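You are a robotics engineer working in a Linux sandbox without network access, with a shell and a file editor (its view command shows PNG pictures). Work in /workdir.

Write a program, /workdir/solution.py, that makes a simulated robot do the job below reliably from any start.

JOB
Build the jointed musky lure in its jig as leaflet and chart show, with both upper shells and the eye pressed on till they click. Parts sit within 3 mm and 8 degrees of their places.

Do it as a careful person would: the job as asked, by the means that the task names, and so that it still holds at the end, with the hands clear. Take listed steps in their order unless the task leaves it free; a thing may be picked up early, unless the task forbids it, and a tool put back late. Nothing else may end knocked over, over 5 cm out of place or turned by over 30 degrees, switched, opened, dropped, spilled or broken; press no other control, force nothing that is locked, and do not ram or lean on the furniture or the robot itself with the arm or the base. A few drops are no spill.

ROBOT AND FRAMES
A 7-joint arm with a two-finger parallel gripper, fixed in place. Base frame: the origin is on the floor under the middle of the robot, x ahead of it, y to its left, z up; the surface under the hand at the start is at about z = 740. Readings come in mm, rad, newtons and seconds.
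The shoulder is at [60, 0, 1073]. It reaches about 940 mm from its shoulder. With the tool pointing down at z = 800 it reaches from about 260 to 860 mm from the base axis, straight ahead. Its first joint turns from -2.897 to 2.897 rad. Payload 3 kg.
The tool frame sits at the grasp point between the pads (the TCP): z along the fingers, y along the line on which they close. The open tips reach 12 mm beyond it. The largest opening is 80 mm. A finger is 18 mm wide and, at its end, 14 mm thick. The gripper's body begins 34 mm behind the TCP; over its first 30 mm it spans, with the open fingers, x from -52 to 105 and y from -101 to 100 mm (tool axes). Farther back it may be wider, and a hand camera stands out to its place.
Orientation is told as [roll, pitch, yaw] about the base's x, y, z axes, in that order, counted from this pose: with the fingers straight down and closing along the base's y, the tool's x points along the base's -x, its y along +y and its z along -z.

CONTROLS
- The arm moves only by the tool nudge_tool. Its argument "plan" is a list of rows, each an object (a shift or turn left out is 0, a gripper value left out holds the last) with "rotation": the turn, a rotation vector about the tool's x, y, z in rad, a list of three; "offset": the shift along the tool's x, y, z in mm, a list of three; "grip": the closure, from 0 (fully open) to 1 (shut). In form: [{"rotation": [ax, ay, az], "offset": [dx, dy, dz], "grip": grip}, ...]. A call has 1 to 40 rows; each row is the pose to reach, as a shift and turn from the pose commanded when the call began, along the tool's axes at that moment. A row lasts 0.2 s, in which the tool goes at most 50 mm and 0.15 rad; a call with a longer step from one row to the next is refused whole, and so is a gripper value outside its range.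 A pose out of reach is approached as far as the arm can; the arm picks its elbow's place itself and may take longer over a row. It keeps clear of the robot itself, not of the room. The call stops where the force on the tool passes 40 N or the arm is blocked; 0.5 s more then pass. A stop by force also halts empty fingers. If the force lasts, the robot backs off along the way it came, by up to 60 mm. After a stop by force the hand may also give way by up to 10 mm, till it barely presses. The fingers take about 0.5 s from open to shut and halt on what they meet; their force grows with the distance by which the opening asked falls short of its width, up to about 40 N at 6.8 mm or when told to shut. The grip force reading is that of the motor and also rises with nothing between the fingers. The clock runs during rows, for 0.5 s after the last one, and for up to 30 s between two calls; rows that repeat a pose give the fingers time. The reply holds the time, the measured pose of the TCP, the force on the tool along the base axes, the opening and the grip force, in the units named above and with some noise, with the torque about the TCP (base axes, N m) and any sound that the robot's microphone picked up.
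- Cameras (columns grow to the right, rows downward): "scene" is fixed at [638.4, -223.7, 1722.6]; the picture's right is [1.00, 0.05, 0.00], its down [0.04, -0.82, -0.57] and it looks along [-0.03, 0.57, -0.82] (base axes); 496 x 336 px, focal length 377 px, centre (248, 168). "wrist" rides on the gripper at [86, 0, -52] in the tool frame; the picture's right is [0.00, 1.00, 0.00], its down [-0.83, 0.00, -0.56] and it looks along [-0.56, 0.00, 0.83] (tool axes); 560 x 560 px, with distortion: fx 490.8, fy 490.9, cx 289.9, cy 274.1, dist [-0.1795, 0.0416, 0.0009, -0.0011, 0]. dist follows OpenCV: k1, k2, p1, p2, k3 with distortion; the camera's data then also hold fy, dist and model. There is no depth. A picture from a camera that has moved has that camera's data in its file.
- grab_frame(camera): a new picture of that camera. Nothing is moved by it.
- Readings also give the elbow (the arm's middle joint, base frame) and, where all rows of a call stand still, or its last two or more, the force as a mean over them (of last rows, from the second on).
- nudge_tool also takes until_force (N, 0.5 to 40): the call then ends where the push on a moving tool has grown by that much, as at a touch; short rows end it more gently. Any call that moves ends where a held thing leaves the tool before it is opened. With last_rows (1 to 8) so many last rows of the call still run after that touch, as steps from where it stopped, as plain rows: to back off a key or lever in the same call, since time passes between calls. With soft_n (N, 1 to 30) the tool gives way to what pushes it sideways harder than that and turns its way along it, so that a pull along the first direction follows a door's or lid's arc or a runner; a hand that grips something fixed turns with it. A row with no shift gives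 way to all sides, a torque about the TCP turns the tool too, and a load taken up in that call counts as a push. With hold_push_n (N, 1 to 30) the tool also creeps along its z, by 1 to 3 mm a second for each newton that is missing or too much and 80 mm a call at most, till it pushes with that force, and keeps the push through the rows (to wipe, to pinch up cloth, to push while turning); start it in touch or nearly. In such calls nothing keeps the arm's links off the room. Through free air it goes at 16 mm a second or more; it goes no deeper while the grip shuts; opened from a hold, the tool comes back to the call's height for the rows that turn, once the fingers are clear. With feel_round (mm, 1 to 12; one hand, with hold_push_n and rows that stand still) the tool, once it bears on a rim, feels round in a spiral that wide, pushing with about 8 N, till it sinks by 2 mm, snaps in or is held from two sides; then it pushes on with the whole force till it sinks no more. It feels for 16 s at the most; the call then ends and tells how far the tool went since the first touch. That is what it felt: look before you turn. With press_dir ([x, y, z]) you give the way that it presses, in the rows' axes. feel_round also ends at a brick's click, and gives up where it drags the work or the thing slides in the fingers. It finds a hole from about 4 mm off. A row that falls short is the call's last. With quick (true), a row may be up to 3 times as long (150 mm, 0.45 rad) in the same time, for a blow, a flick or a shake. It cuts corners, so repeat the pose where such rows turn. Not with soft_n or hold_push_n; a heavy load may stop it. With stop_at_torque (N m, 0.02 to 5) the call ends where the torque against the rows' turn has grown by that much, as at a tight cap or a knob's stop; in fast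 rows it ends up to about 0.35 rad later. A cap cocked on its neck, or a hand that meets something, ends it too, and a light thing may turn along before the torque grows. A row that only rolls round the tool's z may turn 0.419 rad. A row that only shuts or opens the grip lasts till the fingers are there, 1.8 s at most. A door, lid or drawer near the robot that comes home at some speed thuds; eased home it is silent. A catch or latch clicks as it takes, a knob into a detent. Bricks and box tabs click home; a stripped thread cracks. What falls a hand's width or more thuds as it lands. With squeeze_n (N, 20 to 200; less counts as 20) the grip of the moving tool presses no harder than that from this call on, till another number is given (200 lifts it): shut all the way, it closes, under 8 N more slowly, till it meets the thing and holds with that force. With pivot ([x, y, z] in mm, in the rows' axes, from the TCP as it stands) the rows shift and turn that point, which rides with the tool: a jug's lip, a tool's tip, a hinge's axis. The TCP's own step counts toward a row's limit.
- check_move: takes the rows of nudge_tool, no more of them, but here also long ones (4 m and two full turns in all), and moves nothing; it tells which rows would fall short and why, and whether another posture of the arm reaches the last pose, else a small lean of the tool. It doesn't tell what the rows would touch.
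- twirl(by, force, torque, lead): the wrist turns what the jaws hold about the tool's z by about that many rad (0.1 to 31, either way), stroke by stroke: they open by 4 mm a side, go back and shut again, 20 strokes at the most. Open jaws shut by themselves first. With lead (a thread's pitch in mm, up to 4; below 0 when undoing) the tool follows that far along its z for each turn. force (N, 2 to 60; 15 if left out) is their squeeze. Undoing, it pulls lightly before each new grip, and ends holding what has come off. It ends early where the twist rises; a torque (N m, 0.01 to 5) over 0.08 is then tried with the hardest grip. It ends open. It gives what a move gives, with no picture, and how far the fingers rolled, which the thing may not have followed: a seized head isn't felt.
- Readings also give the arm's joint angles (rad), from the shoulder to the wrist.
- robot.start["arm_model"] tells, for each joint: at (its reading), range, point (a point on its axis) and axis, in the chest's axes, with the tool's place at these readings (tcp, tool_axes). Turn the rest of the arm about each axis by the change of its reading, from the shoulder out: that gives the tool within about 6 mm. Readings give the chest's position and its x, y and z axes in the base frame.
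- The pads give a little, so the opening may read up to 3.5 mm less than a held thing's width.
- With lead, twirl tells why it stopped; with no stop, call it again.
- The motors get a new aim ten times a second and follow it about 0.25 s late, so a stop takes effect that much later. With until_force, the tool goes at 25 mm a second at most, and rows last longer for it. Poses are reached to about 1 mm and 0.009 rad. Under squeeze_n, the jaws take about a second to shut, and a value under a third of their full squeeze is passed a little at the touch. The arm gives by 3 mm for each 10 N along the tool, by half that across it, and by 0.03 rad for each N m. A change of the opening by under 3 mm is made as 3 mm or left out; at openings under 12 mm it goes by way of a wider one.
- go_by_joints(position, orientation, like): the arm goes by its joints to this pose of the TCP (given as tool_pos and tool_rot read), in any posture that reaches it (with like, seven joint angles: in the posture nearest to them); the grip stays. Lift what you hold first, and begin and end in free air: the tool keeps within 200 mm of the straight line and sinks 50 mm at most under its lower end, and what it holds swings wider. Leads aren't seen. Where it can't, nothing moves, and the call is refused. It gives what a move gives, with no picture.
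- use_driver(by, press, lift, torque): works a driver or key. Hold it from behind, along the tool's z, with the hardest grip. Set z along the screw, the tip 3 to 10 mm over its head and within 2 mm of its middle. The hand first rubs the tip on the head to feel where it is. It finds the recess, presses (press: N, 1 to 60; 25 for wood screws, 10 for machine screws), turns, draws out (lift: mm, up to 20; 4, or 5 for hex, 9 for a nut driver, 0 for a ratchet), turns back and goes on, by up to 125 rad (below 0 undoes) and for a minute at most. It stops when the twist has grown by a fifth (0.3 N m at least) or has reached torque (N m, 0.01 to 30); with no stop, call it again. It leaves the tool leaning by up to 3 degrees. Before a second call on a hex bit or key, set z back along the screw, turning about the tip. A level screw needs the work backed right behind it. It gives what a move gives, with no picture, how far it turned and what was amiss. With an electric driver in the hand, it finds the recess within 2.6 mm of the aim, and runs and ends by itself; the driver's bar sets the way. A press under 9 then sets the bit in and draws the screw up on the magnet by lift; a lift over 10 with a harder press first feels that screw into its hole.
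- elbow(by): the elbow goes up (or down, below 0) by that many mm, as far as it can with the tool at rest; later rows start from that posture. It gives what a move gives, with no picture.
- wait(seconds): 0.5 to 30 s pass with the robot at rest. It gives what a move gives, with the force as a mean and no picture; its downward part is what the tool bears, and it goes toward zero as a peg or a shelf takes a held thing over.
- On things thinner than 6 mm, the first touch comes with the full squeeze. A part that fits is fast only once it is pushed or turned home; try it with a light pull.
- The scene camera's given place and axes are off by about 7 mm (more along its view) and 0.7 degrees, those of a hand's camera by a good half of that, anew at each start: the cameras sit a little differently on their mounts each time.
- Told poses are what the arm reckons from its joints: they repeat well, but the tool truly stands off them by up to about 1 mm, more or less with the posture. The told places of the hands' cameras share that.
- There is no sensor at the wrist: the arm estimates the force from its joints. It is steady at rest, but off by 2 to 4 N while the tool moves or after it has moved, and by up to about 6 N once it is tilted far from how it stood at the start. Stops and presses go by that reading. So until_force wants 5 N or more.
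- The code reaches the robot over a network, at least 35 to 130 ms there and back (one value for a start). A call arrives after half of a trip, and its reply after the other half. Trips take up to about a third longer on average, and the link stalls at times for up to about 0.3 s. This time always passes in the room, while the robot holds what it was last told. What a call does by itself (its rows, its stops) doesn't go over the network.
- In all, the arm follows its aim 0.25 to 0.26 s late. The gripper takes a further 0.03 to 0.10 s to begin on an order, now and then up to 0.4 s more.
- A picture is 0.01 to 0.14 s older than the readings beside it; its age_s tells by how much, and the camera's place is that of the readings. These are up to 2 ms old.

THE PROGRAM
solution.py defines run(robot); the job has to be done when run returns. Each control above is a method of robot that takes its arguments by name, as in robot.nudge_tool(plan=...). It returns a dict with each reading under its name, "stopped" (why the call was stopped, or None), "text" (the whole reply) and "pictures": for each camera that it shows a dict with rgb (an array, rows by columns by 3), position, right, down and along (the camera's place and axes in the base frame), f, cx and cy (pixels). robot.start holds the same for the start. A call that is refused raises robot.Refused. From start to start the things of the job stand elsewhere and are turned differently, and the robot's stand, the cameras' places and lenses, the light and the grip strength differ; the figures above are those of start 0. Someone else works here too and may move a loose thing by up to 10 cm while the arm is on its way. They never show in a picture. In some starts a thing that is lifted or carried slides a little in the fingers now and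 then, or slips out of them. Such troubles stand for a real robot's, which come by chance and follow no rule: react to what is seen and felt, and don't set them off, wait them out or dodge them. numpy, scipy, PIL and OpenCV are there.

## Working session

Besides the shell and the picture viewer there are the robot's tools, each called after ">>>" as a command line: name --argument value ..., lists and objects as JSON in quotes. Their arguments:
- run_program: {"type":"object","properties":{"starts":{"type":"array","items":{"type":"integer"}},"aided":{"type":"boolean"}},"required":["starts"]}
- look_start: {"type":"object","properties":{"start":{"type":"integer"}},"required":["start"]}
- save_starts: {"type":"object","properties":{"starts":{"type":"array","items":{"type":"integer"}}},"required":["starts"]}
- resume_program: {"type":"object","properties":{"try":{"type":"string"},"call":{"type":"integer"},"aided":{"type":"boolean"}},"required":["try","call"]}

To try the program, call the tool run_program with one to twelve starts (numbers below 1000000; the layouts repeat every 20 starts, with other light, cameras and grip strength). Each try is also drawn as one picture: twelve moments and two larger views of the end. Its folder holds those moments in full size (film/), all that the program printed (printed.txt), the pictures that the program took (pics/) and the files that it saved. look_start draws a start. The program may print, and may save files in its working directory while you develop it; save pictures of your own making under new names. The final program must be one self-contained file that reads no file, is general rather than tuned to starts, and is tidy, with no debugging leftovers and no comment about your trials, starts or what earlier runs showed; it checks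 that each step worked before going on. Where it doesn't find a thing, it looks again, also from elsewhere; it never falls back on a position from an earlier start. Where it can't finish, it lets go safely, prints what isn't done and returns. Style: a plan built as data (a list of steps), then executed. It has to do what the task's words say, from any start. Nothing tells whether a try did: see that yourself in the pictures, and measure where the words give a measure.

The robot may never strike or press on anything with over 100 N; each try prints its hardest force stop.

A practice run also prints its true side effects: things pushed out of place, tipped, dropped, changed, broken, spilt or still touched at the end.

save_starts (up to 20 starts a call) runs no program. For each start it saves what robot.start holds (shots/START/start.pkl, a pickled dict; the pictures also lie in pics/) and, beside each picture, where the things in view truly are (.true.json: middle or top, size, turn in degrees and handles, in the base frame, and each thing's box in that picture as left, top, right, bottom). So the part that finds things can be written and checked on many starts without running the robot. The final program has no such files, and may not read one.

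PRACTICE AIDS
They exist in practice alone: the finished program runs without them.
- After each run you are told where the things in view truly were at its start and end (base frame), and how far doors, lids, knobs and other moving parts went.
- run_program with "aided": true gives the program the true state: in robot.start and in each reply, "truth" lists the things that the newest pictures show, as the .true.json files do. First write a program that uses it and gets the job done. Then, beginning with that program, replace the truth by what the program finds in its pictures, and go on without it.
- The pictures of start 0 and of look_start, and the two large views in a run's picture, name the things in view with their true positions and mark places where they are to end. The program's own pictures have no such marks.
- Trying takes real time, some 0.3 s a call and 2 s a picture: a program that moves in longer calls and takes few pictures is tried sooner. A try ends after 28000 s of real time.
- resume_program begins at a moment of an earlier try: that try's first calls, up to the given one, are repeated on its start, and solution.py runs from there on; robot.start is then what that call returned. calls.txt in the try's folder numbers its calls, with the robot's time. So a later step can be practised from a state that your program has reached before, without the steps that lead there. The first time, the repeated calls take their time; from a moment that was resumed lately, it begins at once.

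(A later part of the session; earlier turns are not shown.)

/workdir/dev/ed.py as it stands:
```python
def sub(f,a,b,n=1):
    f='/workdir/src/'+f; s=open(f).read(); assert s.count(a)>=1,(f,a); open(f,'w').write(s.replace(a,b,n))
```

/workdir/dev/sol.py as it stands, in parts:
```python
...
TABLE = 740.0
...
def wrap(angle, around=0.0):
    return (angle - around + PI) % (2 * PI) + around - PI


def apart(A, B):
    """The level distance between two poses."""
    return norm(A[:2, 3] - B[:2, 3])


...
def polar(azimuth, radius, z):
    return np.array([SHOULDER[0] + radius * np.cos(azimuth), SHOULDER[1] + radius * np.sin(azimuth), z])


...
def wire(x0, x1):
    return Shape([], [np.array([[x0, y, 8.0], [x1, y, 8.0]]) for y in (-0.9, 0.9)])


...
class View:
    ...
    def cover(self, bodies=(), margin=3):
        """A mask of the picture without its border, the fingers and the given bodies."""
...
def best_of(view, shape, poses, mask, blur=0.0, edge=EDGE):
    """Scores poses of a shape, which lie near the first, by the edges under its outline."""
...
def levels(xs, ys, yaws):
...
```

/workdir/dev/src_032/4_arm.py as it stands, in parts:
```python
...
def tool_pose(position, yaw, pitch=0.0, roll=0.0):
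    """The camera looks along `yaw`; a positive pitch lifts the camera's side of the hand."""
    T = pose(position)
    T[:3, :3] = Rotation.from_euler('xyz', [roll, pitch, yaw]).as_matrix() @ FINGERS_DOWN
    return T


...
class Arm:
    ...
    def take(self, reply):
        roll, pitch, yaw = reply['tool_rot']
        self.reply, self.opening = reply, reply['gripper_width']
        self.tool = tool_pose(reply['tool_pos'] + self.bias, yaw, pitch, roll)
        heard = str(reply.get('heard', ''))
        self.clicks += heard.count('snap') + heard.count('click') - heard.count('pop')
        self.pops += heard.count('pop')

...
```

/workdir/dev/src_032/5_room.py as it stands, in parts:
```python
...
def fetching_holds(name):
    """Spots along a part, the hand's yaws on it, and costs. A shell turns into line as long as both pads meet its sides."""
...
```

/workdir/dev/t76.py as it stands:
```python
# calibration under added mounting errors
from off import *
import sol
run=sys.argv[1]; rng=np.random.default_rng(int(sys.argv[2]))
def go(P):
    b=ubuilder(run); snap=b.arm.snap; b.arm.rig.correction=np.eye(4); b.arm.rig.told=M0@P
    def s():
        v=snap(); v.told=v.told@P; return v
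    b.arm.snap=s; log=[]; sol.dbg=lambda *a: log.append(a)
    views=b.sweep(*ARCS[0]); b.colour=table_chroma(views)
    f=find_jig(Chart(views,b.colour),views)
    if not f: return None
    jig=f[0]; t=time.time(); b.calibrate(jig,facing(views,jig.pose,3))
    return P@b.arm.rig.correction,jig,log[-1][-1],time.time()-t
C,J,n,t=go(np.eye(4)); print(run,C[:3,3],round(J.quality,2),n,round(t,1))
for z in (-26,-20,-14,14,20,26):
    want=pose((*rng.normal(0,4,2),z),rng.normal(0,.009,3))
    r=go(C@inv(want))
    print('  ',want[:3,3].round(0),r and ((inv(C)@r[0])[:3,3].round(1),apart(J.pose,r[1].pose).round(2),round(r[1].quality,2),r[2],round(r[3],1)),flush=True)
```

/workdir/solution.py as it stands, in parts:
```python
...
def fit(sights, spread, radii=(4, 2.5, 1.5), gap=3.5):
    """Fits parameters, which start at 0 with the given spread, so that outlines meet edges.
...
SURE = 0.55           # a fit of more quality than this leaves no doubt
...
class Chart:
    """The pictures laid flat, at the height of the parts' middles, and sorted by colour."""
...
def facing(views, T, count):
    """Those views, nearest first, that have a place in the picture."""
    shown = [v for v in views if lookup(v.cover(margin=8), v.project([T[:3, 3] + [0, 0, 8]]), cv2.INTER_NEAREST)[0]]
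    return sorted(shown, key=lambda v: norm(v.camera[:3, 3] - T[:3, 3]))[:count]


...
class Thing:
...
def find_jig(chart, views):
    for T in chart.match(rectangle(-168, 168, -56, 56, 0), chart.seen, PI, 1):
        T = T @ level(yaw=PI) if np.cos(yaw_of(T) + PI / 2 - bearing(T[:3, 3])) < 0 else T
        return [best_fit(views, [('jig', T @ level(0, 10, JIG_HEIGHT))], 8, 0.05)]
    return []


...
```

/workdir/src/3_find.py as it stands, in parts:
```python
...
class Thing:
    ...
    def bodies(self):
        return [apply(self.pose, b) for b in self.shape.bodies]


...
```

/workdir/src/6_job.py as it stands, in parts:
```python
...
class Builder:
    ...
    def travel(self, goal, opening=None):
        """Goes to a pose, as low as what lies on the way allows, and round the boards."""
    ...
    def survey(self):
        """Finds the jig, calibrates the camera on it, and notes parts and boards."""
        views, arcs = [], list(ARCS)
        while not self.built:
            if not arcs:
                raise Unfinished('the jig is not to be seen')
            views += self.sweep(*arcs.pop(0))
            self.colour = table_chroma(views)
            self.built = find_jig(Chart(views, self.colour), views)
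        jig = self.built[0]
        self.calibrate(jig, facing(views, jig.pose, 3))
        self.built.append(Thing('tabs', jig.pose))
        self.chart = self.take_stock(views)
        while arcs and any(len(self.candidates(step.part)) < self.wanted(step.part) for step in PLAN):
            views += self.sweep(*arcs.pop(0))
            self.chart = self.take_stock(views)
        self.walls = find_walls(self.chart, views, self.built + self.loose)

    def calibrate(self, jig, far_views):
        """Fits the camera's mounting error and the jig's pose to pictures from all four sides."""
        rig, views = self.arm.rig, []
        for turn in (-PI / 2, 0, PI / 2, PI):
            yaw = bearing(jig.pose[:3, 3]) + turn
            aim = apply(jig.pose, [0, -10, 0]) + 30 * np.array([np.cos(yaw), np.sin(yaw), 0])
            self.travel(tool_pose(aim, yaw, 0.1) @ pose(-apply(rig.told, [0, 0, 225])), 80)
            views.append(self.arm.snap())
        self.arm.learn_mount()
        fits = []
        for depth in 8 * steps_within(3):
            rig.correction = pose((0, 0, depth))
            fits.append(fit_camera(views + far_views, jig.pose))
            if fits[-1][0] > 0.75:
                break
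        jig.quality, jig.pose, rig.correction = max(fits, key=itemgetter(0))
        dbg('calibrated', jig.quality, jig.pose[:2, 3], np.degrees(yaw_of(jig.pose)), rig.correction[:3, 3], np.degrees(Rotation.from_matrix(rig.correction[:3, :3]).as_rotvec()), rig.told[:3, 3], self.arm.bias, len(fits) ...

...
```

```bash
cd /workdir; diff -r dev/src_032 src; sed -n 340,690p src/6_job.py
```

```text
diff -r dev/src_032/3_find.py src/3_find.py
171a172,191
> def fit_camera(views, jig):
>     """Fits the jig's pose and the camera's mounting error together; returns the fit's quality and both."""
>     rig, shape, marks = views[0].rig, SHAPES['jig'], rectangle(-80, 80, *JIG_BOARD[2:], 0)
>     spread = np.array([15, 15, 0.03, 3, 3, 6, 0.01, 0.01, 0.01])
> 
>     def to_camera(x, view):
>         return inv(view.camera @ pose(x[3:6], x[6:])) @ jig @ level(x[0], x[1], 0, x[2])
> 
>     def corrected(x):
>         return jig @ level(x[0], x[1], 0, x[2]), rig.correction @ pose(x[3:6], x[6:])
> 
>     def misses(x):
>         return np.r_[np.ravel([v.pixels(apply(to_camera(x, v), marks)) - s for v, s in zip(views, seen)]) / 3, x / spread]
> 
>     seen = [v.project(apply(track([v], shape, jig, 24, 0.05)[0], marks)) for v in views]
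>     jig, rig.correction = corrected(least_squares(misses, np.zeros(9), x_scale=spread, loss='soft_l1').x)
>     x, quality, _ = fit([(v, v.cover(), shape, to_camera) for v in views], spread, (12, 8, 5, 3, 2, 1.5))
>     return quality, *corrected(x)
> 
> 
diff -r dev/src_032/6_job.py src/6_job.py
176,192c176,183
<         views += far_views
<         spread = np.array([15, 15, 0.03, 3, 3, 3, 0.01, 0.01, 0.01])
< 
<         def to_camera(x, view):
<             return inv(view.camera @ pose(x[3:6], x[6:])) @ jig.pose @ level(x[0], x[1], 0, x[2])
< 
<         def accept(x):
<             rig.correction, jig.pose = rig.correction @ pose(x[3:6], x[6:]), jig.pose @ level(x[0], x[1], 0, x[2])
< 
<         marks = rectangle(-80, 80, *JIG_BOARD[2:], 0)
<         seen = [v.project(apply(track([v], jig.shape, jig.pose, 24, 0.05)[0], marks)) for v in views]
<         accept(least_squares(lambda x: np.r_[np.ravel([v.pixels(apply(to_camera(x, v), marks)) - s
<                                                        for v, s in zip(views, seen)]) / 3, x / spread],
<                              np.zeros(9), x_scale=spread, loss='soft_l1').x)
<         x, jig.quality, _ = fit([(v, v.cover(), jig.shape, to_camera) for v in views], spread, (12, 8, 5, 3, 2, 1.5))
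<         accept(x)
<         dbg('calibrated', jig.quality, jig.pose[:2, 3], np.degrees(yaw_of(jig.pose)), rig.correction[:3, 3], np.degrees(Rotation.from_matrix(rig.correction[:3, :3]).as_rotvec()), rig.told[:3, 3], self.arm.bias)  #dbg
---
>         fits = []
>         for depth in 8 * steps_within(3):
>             rig.correction = pose((0, 0, depth))
>             fits.append(fit_camera(views + far_views, jig.pose))
>             if fits[-1][0] > 0.75:
>                 break
>         jig.quality, jig.pose, rig.correction = max(fits, key=itemgetter(0))
>         dbg('calibrated', jig.quality, jig.pose[:2, 3], np.degrees(yaw_of(jig.pose)), rig.correction[:3, 3], np.degrees(Rotation.from_matrix(rig.correction[:3, :3]).as_rotvec()), rig.told[:3, 3], self.arm.bias, len(fits))  #dbg
        if thing.part == 'diving lip' and seen.quality < FAINT:   # nothing else is as thin, so the opening tells
            seen = Thing(thing.part, guess)
        slack = 3.7 + grasp.width * (0.25 if thing.fallen else askew)
        right_width = max(1.5, grasp.width - slack) < arm.opening < grasp.width + 1.5 + 2 * thing.fallen
        if not right_width or grasp.direct and seen.quality < FAINT:
            arm.open(grasp.opening)
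            raise Trouble(f'the {thing.part} is not in the fingers')
        if thing.name == 'block with lip':
            self.loose.append(Thing('block', thing.pose @ inv(LIP_IN_BLOCK)))
        self.lip_in_block &= thing.part != 'diving lip'
        self.held, self.width = Thing(thing.part, inv(arm.tool) @ seen.pose, seen.quality), arm.opening + PADS_GIVE
        self.lost, self.source = None, seen.pose
        if not arm.line(raised(arm.tool, 20), step=7):
            raise Trouble('the lift was stopped')

    def drag(self, thing):
        """Draws a part out into the open, with the shut fingertips on top of it."""
        self.miss(thing)
        plan = best_drag(thing, near(self.obstacles(), thing.pose, 300), self.drags)
        dbg('drag', thing.name, plan and (plan[0][:3, 3], plan[1]))  #dbg
        if plan:
            start, move = plan
            self.drags.append(start)
            self.travel(raised(start, 30), 0)
            self.arm.line(raised(start, -3), step=3, until_force=5)
            pressed = raised(self.arm.tool, -3)
            self.arm.line(pressed, step=1.5)
            self.arm.line(pose(move) @ pressed, step=4, until_force=20)
            self.lost = Thing(thing.name, pose(0.8 * move) @ thing.pose)

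    def free_spot(self, tool, part, shunned):
        """A place on the bare table for a tool and a part that stand so over it, far from the shunned things.

        A shell or the lip is best turned as in the jig, so that the wrist can bring it there.
        """
        points, own = self.obstacles(), solid([Thing(self.held.name, part)])[::4]
        tree, now, jig = cKDTree(points[:, :2]), self.arm.tool, self.built[0].pose
        one_way = self.held.name == 'diving lip' or 'shell' in self.held.name
        bare = cv2.distanceTransform(cv2.medianBlur(self.chart.table.astype(np.uint8), 15), cv2.DIST_L2, 3) * self.chart.cell

        def cost(spot):
            flat = apply(spot, own)
            room = min(tree.query(flat[:, :2])[0].min(), lookup(bare, self.chart.cells(flat)).min() + 5)
            if room < 12 or any(apart(spot, t.pose) < 220 for t in shunned):
                return 1000 - room
            askew = wrap(yaw_of(spot @ part) - bearing(spot[:3, 3]) - yaw_of(jig) + bearing(jig[:3, 3]))
            return (min(cost_of(spot @ tool, self.width + RELEASE, near(points, spot)), 500) + one_way * abs(askew)
                    + 150 / room + apart(spot, now) / 80 + angle_between(spot @ tool, now) / 3)

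        return min((level(*polar(self.middle + turn, radius, TABLE), coordinates(now)[[0, 5]].sum() + yaw)
                    for radius in range(420, 730, 30) for turn in np.linspace(-0.8, 0.8, 25) for yaw in ALL_ROUND[::3]), key=cost)

    def set_down(self, shunned=()):
        """Stands the held part on the table."""
        risk, tool, part = standing(self.held.name, inv(self.held.pose))
        spot = self.free_spot(tool, part, shunned)
        dbg('set down', risk, spot[:2, 3], np.degrees(coordinates(spot @ tool)[3:]), (spot @ tool)[2, 3])  #dbg
        self.travel(raised(spot @ tool, 20))
        self.arm.line(raised(spot @ tool, -3), step=3, until_force=7)
        self.loose.append(Thing(self.held.name, spot @ part))
        self.release()

    def release(self):
        self.held = None
        self.arm.open(self.width + RELEASE)
        self.arm.line(self.arm.tool @ pose((0, 0, -LOOK)), step=12)

    # ---- setting a part in

    def set_in(self, step):
        """Brings the held part to its place, lowers it till it sits, and lets go."""
        arm, held = self.arm, self.held
        over_rim = raised(inv(held.pose), 3)   # the rim is alike at every turn; only the neighbours count
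        turn = level(yaw=self.placing(step, over_rim, self.width)[1])
        self.travel(raised(self.place_of(step) @ turn @ inv(held.pose), step.entry + 20))
        self.aim(step, arm.snap())
        place = self.place_of(step)
        if step.part == 'diving lip':
            self.lower(step, place @ level(y=-4) @ inv(held.pose))
            self.slide_home(place[:3, 1])
        else:
            self.lower(step, place @ turn @ inv(held.pose))
        if step.click:
            self.push()
        self.built.append(Thing(step.part, place @ turn, step=step))
        self.release()

    def lower(self, step, goal):
        """Lowers the held part into its seat: where it catches, a little to either side, and then by feel."""
        arm, lengthwise = self.arm, self.built[0].pose[:3, 0]

        def proud():
            dbg('proud', (arm.tool - goal)[2, 3], ((arm.tool - goal)[:3, 3] @ self.built[0].pose[:3, :2]))  #dbg
            return (arm.tool - goal)[2, 3] > max(3.2, step.entry / 2)

        arm.line(raised(goal, step.entry + 4), step=5, until_force=9)
        for shift in (0, 0.7, -0.7, 1.4, -1.4, 0) if step.slotted else (0,):
            aimed = pose(shift * lengthwise) @ goal
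            arm.line(raised(aimed, step.entry + 3), raised(aimed, -8), step=2, until_force=15 if step.click else 9)
            if not proud():
                return
        arm.follow([arm.tool] * 2, hold_push_n=10, feel_round=2.5 if step.click else 4, press_dir=arm.down)
        arm.relax()
        if proud():
            raise Trouble(f'the {step.part} does not go in')

    def slide_home(self, inward):
        """Slides the held lip along its slot to the end, and eases it off that."""
        arm = self.arm
        start = arm.tool
        arm.line(raised(pose(11 * inward) @ start, 0.5), step=0.6, until_force=7)
        dbg('slid home', (arm.tool - start)[:3, 3] @ inward)  #dbg
        arm.line(pose(-2 * inward) @ arm.tool, step=1)

    def aim(self, step, view):
        """Renews the poses of the held part and of its holder from a picture of both."""
        held = self.held
        guess = view.tool @ held.pose
        if step.part != 'diving lip':
            T, quality = track([view], held.shape, guess, *play(step.part, guess, view, 7 if step.covers else 3, 0.08))
            dbg('in hand', quality, held.quality, (inv(view.tool) @ (T - guess))[:3, 3], np.degrees(wrap(yaw_of(T) - yaw_of(guess))), dbg_truth(step.part, T))  #dbg
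            moved = apart(T, guess) > 1 or angle_between(T, guess) > 0.07
            if quality < 0.6 * held.quality or moved and not (step.covers and quality > 0.8 * held.quality):
                raise Trouble(f'the {step.part} has slid in the fingers')
            held.pose = inv(view.tool) @ T
        if not step.covers:
            for name in [step.holder] + ['lower head shell'] * (step.part == 'joint link'):
                self.refit(self.holder(name), view, [apply(view.tool, b) for b in held.bodies()])

    def refit(self, shell, view, hidden=()):
        above = [b for t in self.built[2:] if t is not shell and t.pose[2, 3] >= shell.pose[2, 3] - 1
                 for b in (SEATED[t.name].at(t.pose).bodies if t.name in SEATED else t.bodies())]
        T, quality = track([view], shell.shape, shell.pose, 2, 0.015, above + list(hidden))
        dbg('refit', shell.name, quality, (T - shell.pose)[:2, 3], np.degrees(wrap(yaw_of(T) - yaw_of(shell.pose))), dbg_truth(shell.name, T))  #dbg
        if quality > CLEAR:
            shell.pose = T

    def measure(self, thing, view, refit=True):
        """How far a part that was set in lies from its place, and how well its outline fits there."""
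        step = thing.step
        if refit and not step.covers:
            self.refit(self.holder(step.holder), view)
        place = self.place_of(step)
        shape, turn = SEATED.get(step.part, thing.shape), 0.03 if step.covers else 0.15
        T, quality = track([view], shape, level(*place[:3, 3], yaw_of(thing.pose)), 4, 0 if step.part in ROUND_PARTS else turn)
        if step.part == 'wire hanger':
            pointing, plain = wire_direction([view], T)
            dbg('wire', plain, np.degrees(angle_between(pointing, place)))  #dbg
            quality *= plain > CLEAR and (angle_between(pointing, place) + angle_between(T, place)) / 2 < 0.09
        dbg('check', step.part, quality, (inv(place) @ T)[:2, 3], np.degrees(wrap(yaw_of(T) - yaw_of(thing.pose))), dbg_truth(step.part, T))  #dbg
        if quality > FAINT:
            thing.pose = T
        sideways = 0.6 if step.part == 'diving lip' else 1   # the lip may lean in its slot
        return norm((inv(place) @ T)[:2, 3] * (sideways, 1)), quality

    def check(self, step):
        """Sees that the last part sits in its place; one that stands askew in its pocket is pressed straight."""
        thing, look = self.built[-1], self.arm.tool
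        off, quality = self.measure(thing, self.side_view(thing.pose) if step.part == 'diving lip' else self.arm.snap())
        if step.part in SEATED and (off > 1.9 or quality < 0.46):
            for x in (-19, 19) if step.part == 'joint link' else (0,):
                self.touch(apply(self.place_of(step), [x, 0, 16]))
            self.arm.line(look, opening=40)
            off, quality = self.measure(thing, self.arm.snap())
        if quality < CLEAR or off > 2.5:
            off, quality = self.measure(thing, self.overview(thing.pose[:3, 3], 220))
        if (quality < FAINT or off > 2.5) and not (step.click and self.clicked()):
            self.miss(self.built.pop())
            raise Trouble(f'the {step.part} does not sit in its place')

    def review(self, shell):
        """Sees that all still sits in a lower shell before it is closed, and sets in anew what does not."""
        above = self.overview(self.holder(shell).pose[:3, 3], 220)
        for thing in [t for t in self.built if t.step and t.step.holder == shell]:
            off, quality = self.measure(thing, self.side_view(thing.pose) if thing.name == 'diving lip' else above, refit=False)
            if quality < FAINT or off > 2.8:
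                self.built.remove(thing)
                self.miss(thing)
                self.carry_out(thing.step)

    def touch(self, point, press=False):
        """Puts the shut fingers on a point from above, and presses if asked."""
        top = tool_pose(point + [0, 0, TIP], yaw_of(self.arm.tool) + PI)
        self.arm.line(raised(top, 25), opening=0)
        self.arm.line(raised(top, 8), raised(top, -4), step=3, until_force=9)
        if press:
            self.push()
        self.arm.line(raised(top, 25))

    def clicked(self):
        return self.arm.clicks > self.clicks

    def push(self):
        """Presses down, harder each time, till there is a click."""
        for force, step in ((22, 1.5), (36, 1.5), (40, 3)):
            if not self.clicked():
                self.arm.line(raised(self.arm.tool, -force * GIVE[2] - 4 * step), step=step, until_force=force)
                self.arm.relax()

    def press_home(self):
        """Presses on the last part if it has not clicked, and on the earlier ones too if one has popped loose."""
        pressed = [t for t in self.built[::-1] if t.step and t.step.click]
        for thing in 2 * pressed if self.arm.pops else pressed[:1]:
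            for x in (0, -25, 25) if thing.step.covers else (0, 0):
                if not self.clicked():
                    self.touch(apply(thing.pose, [x, 0, thing.shape.bodies[0][:, 2].max()]), press=True)
        if self.arm.pops and not self.clicked():
            raise Unfinished('a part has popped loose and does not click again')

    def lip_stands_out(self):
        """How far the lip has slid out of the closed head; None if it is not to be seen."""
        head = self.holder('upper head shell')
        view = self.side_view(self.holder('diving lip').pose)
        self.refit(head, view)
        place = head.pose @ level(z=-SEAM) @ LIP_SEAT
        T, quality = track([view], BLADE, place @ level(y=-5), (1.5, 8), 0.09)
        dbg('lip out', quality, (inv(place) @ T)[:2, 3], np.degrees(wrap(yaw_of(T) - yaw_of(place))), dbg_truth('diving lip', T))  #dbg
        return -(inv(place) @ T)[1, 3] if quality > FAINT else None

    def nudge_lip(self, farther):
        """Pushes the lip along its slot with the side of the shut fingers."""
        blade_end = self.holder('upper head shell').pose @ level(z=-SEAM) @ LIP_SEAT @ level(y=-24)
        poses = [blade_end @ tool_pose((0, farther - 9, 12 + TIP), yaw) for yaw in ACROSS]
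        end = min(poses, key=strain)
        start = pose(-18 * blade_end[:3, 1]) @ end
        self.travel(raised(start, 35), 0)
        self.arm.line(start, step=8, until_force=7)
        self.arm.line(end, end, step=1.5, until_force=6)
        self.arm.line(start, raised(start, 35), step=8)

    def keep_lip(self):
        """Sees that the lip still sits in its place, and pushes it back if not."""
        for farther in (0.3, 1.0, 2.0, None):
            out = self.lip_stands_out()
            if out is not None and out < (1.3 if farther == 0.3 else 2.0):
                return
            if farther is None:
                raise Unfinished('the diving lip has left its place')
            self.nudge_lip(farther)

    # ---- the steps

    def sits(self, step, thing):
        """Whether a part that was lost has come to lie in its very place."""
        offset = inv(self.place_of(step)) @ thing.pose
        turn = 0 if step.part in ROUND_PARTS else wrap(2 * yaw_of(offset)) / 2 if step.part == 'joint link' else yaw_of(offset)
        shift = norm(apply(offset, thing.shape.middle) - thing.shape.middle)
        lean = 0.15 if step.part == 'diving lip' else 0.1
        return thing.part == step.part and shift < 2.4 and tilt_of(offset) < lean and abs(turn) < 0.1

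    def attempt(self, step):
        """One go at a step; False if it only served to bring a part to where it can be taken."""
        thing = None
        self.arm.lift_elbow()
        if self.lost or not self.candidates(step.part):
            thing = self.search(self.lost.part, self.lost.pose) if self.lost else self.search(step.part)
            self.lost = None
            if thing.part != step.part and not thing.fallen:
                return False
        if thing and self.sits(step, thing) and not step.click:
            self.loose.remove(thing)
            self.built.append(replace(thing, step=step))
            return True
        if step.covers and step.click and not (thing and thing.fallen):
            thing = None
            self.review(step.holder)
            if not self.candidates(step.part):
                return False
        thing, grasp = self.approach(step, thing)
        self.grip(thing, grasp)
        if not grasp.direct:
            self.set_down(self.candidates(step.part)[:1] if thing.part != step.part and not thing.fallen else ())
            if thing.fallen:
                self.miss(self.loose[-1])
            return False
        self.set_in(step)
        self.check(step)
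        if step.click:
            self.press_home()
            if not self.clicked():
                self.miss(self.built.pop())
                raise Trouble(f'the {step.part} does not click')
        return True

    def carry_out(self, step):
        self.clicks, troubled, done = self.arm.clicks, False, False
        for _ in range(20):
            try:
                if troubled:
                    self.free_hand()
                troubled = False
                done = done or self.attempt(step)
                if done and step.jolts:
                    self.press_home()
                    self.keep_lip()
                if done and (self.clicked() or not step.click):
                    return
            except Trouble as trouble:
                print(f'Trying again: {trouble}.')
                dbg('TROUBLE', trouble)  #dbg
                troubled = True
        raise Unfinished(f'the {step.part} could not be set in')

    def free_hand(self):
        """Backs off after a trouble, and sets down what is still held."""
        arm = self.arm
        arm.line(raised(arm.tool, 25), step=8)
        if self.held and arm.opening < 0.4 * self.width:
            T = arm.tool @ self.held.pose
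            back = self.source[:2, 3] - T[:2, 3]
            self.lost = Thing(self.held.name, level(*T[:2, 3] + back * min(1, 40 / (norm(back) + 1)), TABLE, yaw_of(T)))
            self.held = None
        if self.held:
            self.set_down()

    def withdraw(self):
        """Sets down what is still held, and takes the hand away."""
        for _ in range(3):
            try:
                if self.held:
                    self.free_hand()
                self.overview(self.built[0].pose[:3, 3] if self.built else self.arm.tool[:3, 3])
                return
            except (Trouble, self.arm.robot.Refused) as reason:
                print(f'The hand is not yet clear: {reason}.')


def run(robot):
    builder, todo = Builder(robot), list(PLAN)
    try:
        builder.survey()
        while todo:
            dbg('=====', todo[0].part)  #dbg
            builder.carry_out(todo[0])
            todo.pop(0)
    except Exception as reason:   # whatever stops the job, the hand still has to let go
        dbg(__import__('traceback').format_exc())  #dbg
        print(f"Stopped: {reason}. Not done: {', '.join(step.part for step in todo)}.")
    builder.withdraw()
    if not todo:
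        print('The lure is built.' if builder.clicked() else 'Not done: a part has popped loose.')
```

```bash
cd /workdir/dev; python3 - <<'EOF'
from ed import sub
sub('6_job.py','''            self.built = find_jig(Chart(views, self.colour), views)
        jig = self.built[0]
        self.calibrate(jig, facing(views, jig.pose, 3))
        self.built.append(Thing('tabs', jig.pose))
''','''            self.built = find_jig(Chart(views, self.colour), views)
            if self.built and not self.calibrate(self.built[0], facing(views, self.built[0].pose, 3)):
                self.built, self.arm.rig.correction = [], np.eye(4)
        self.built.append(Thing('tabs', self.built[0].pose))
''')
sub('6_job.py','''        """Fits the camera's mounting error and the jig's pose to pictures from all four sides."""''','''        """Fits the camera's mounting error and the jig's pose to pictures from all four sides; False if they don't fit."""''')
sub('6_job.py','''self.arm.bias, len(fits))  #dbg
''','''self.arm.bias, len(fits))  #dbg
        return jig.quality > SURE
''')
EOF
cd ..; ./final.sh; awk 'length>130 {print FILENAME": "FNR": "length": "$0}' solution.py; cat final.sh build.sh
```

```text
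0
solution.py: 698: 135:             merits = [best_of(v, wire(-11, 11), T @ levels([0], [0, -0.7, 0.7], [0]), v.cover()) for v in facing(views, T, 2) or views]
solution.py: 1047: 140:             self.take(self.robot.go_by_joints(position=(goal[:3, 3] - self.bias).tolist(), orientation=[roll, pitch, wrap(azimuth + twist)],
solution.py: 1221: 133:     for (x, yaw, cost), pitch in product(fetching_holds(name), np.radians([0, 10, -10, 15, -15, 20, -20, 25, -25, 30, -30, 35, 40])):
solution.py: 1466: 132:         self.travel(tool_pose(polar(azimuth, np.clip(radius + 55 - 0.3 * height, 350, 680), TABLE + height - 65), azimuth, 0.3), 80)
solution.py: 1644: 131:         hidden = [b for t in self.built[2:] + self.loose if t is not thing and apart(t.pose, thing.pose) < 150 for b in t.bodies()]
#!/bin/sh
# the program without development lines
cat src/[0-9]*.py | grep -v '#dbg$' > solution.py
python3 -m pyflakes solution.py 2>/dev/null; python3 -c "import ast;ast.parse(open('solution.py').read())"; grep -c dbg solution.py
#!/bin/sh
# ./build.sh [extra files appended for development]
cat src/[0-9]*.py > dev/sol.py
cat dev/sol.py "$@" > solution.py
```

```bash
cd /workdir/dev; python3 - <<'EOF'
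from ed import sub
sub('3_find.py','''            merits = [best_of(v, wire(-11, 11), T @ levels([0], [0, -0.7, 0.7], [0]), v.cover()) for v in facing(views, T, 2) or views]
''','''            poses = T @ levels([0], [0, -0.7, 0.7], [0])
            merits = [best_of(v, wire(-11, 11), poses, v.cover()) for v in facing(views, T, 2) or views]
''')
sub('4_arm.py','''            self.take(self.robot.go_by_joints(position=(goal[:3, 3] - self.bias).tolist(), orientation=[roll, pitch, wrap(azimuth + twist)],
''','''            self.take(self.robot.go_by_joints(position=(goal[:3, 3] - self.bias).tolist(),
                                              orientation=[roll, pitch, wrap(azimuth + twist)],
''')
sub('5_room.py','''    for (x, yaw, cost), pitch in product(fetching_holds(name), np.radians([0, 10, -10, 15, -15, 20, -20, 25, -25, 30, -30, 35, 40])):
''','''    pitches = np.radians([0, 10, -10, 15, -15, 20, -20, 25, -25, 30, -30, 35, 40])
    for (x, yaw, cost), pitch in product(fetching_holds(name), pitches):
''')
sub('6_job.py','''        self.travel(tool_pose(polar(azimuth, np.clip(radius + 55 - 0.3 * height, 350, 680), TABLE + height - 65), azimuth, 0.3), 80)
''','''        position = polar(azimuth, np.clip(radius + 55 - 0.3 * height, 350, 680), TABLE + height - 65)
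        self.travel(tool_pose(position, azimuth, 0.3), 80)
''')
sub('6_job.py','''        hidden = [b for t in self.built[2:] + self.loose if t is not thing and apart(t.pose, thing.pose) < 150 for b in t.bodies()]
''','''        neighbours = [t for t in self.built[2:] + self.loose if t is not thing and apart(t.pose, thing.pose) < 150]
        hidden = [b for t in neighbours for b in t.bodies()]
''')
EOF
cd ..; grep -n -B6 -A10 "pitches = np.radians" src/5_room.py; ./final.sh; ./build.sh dev/dbg.py; cd dev; timeout 500 python3 t53.py 031
```

```text
118-
119-
120-@cache
121-def direct_grasps(name):
122-    spot, tip, yaws = HOLDS[name]
123-    grasps = []
124:    pitches = np.radians([0, 5, -5, 10, -10] + ([15, -15, 22, -22, 30] if name == 'diving lip' else []))
125-    for yaw in yaws:
126-        for pitch in pitches:
127-            grasp = make_grasp(name, spot, tilted_tip(tip - 0.5 * bool(pitch), pitch), yaw, pitch)
128-            if grasp:
129-                # The camera has to see the hanger's ring and the lip's blade.
130-                away = {'wire hanger': 2 * max(0, np.cos(yaw) - 0.3), 'diving lip': 2 * (yaw < 0)}
131-                grasp.cost += away.get(name, 0)
132-                grasps += [grasp, narrowed(grasp)]
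133-    return grasps
134-
--
148-@cache
149-def fetching_grasps(name):
150-    """Grasps that only serve to bring a part to where it can be taken well."""
151-    if name == 'diving lip':
152-        return [replace(grasp, direct=False) for grasp in direct_grasps(name)]
153-    grasps = []
154:    pitches = np.radians([0, 10, -10, 15, -15, 20, -20, 25, -25, 30, -30, 35, 40])
155-    for (x, yaw, cost), pitch in product(fetching_holds(name), pitches):
156-        for tip in [tilted_tip(2.0, pitch)] + [11.2 + abs(pitch)] * (name in SEATED):
157-            grasp = make_grasp(name, (x, 0), tip, yaw, pitch, margin=-1)
158-            if grasp and grasp.cost + cost < 9:
159-                grasp = replace(grasp, cost=grasp.cost + cost + (tip > 10), direct=False)
160-                grasps += [grasp, narrowed(grasp)]
161-    return grasps
162-
163-
164-def pinch_lines(thing):
0
031_start100 22 minq 0.6 ['wire hanger off 0.8 10 q 0.68']
031_start101 52 minq 0.61 []
031_start102 22 minq 0.66 []
031_start103 52 minq 0.51 []
031_start104 22 minq 0.73 []
031_start105 22 minq 0.67 []
031_start106 22 minq 0.64 []
/031_start95 22 minq 0.66 []
```

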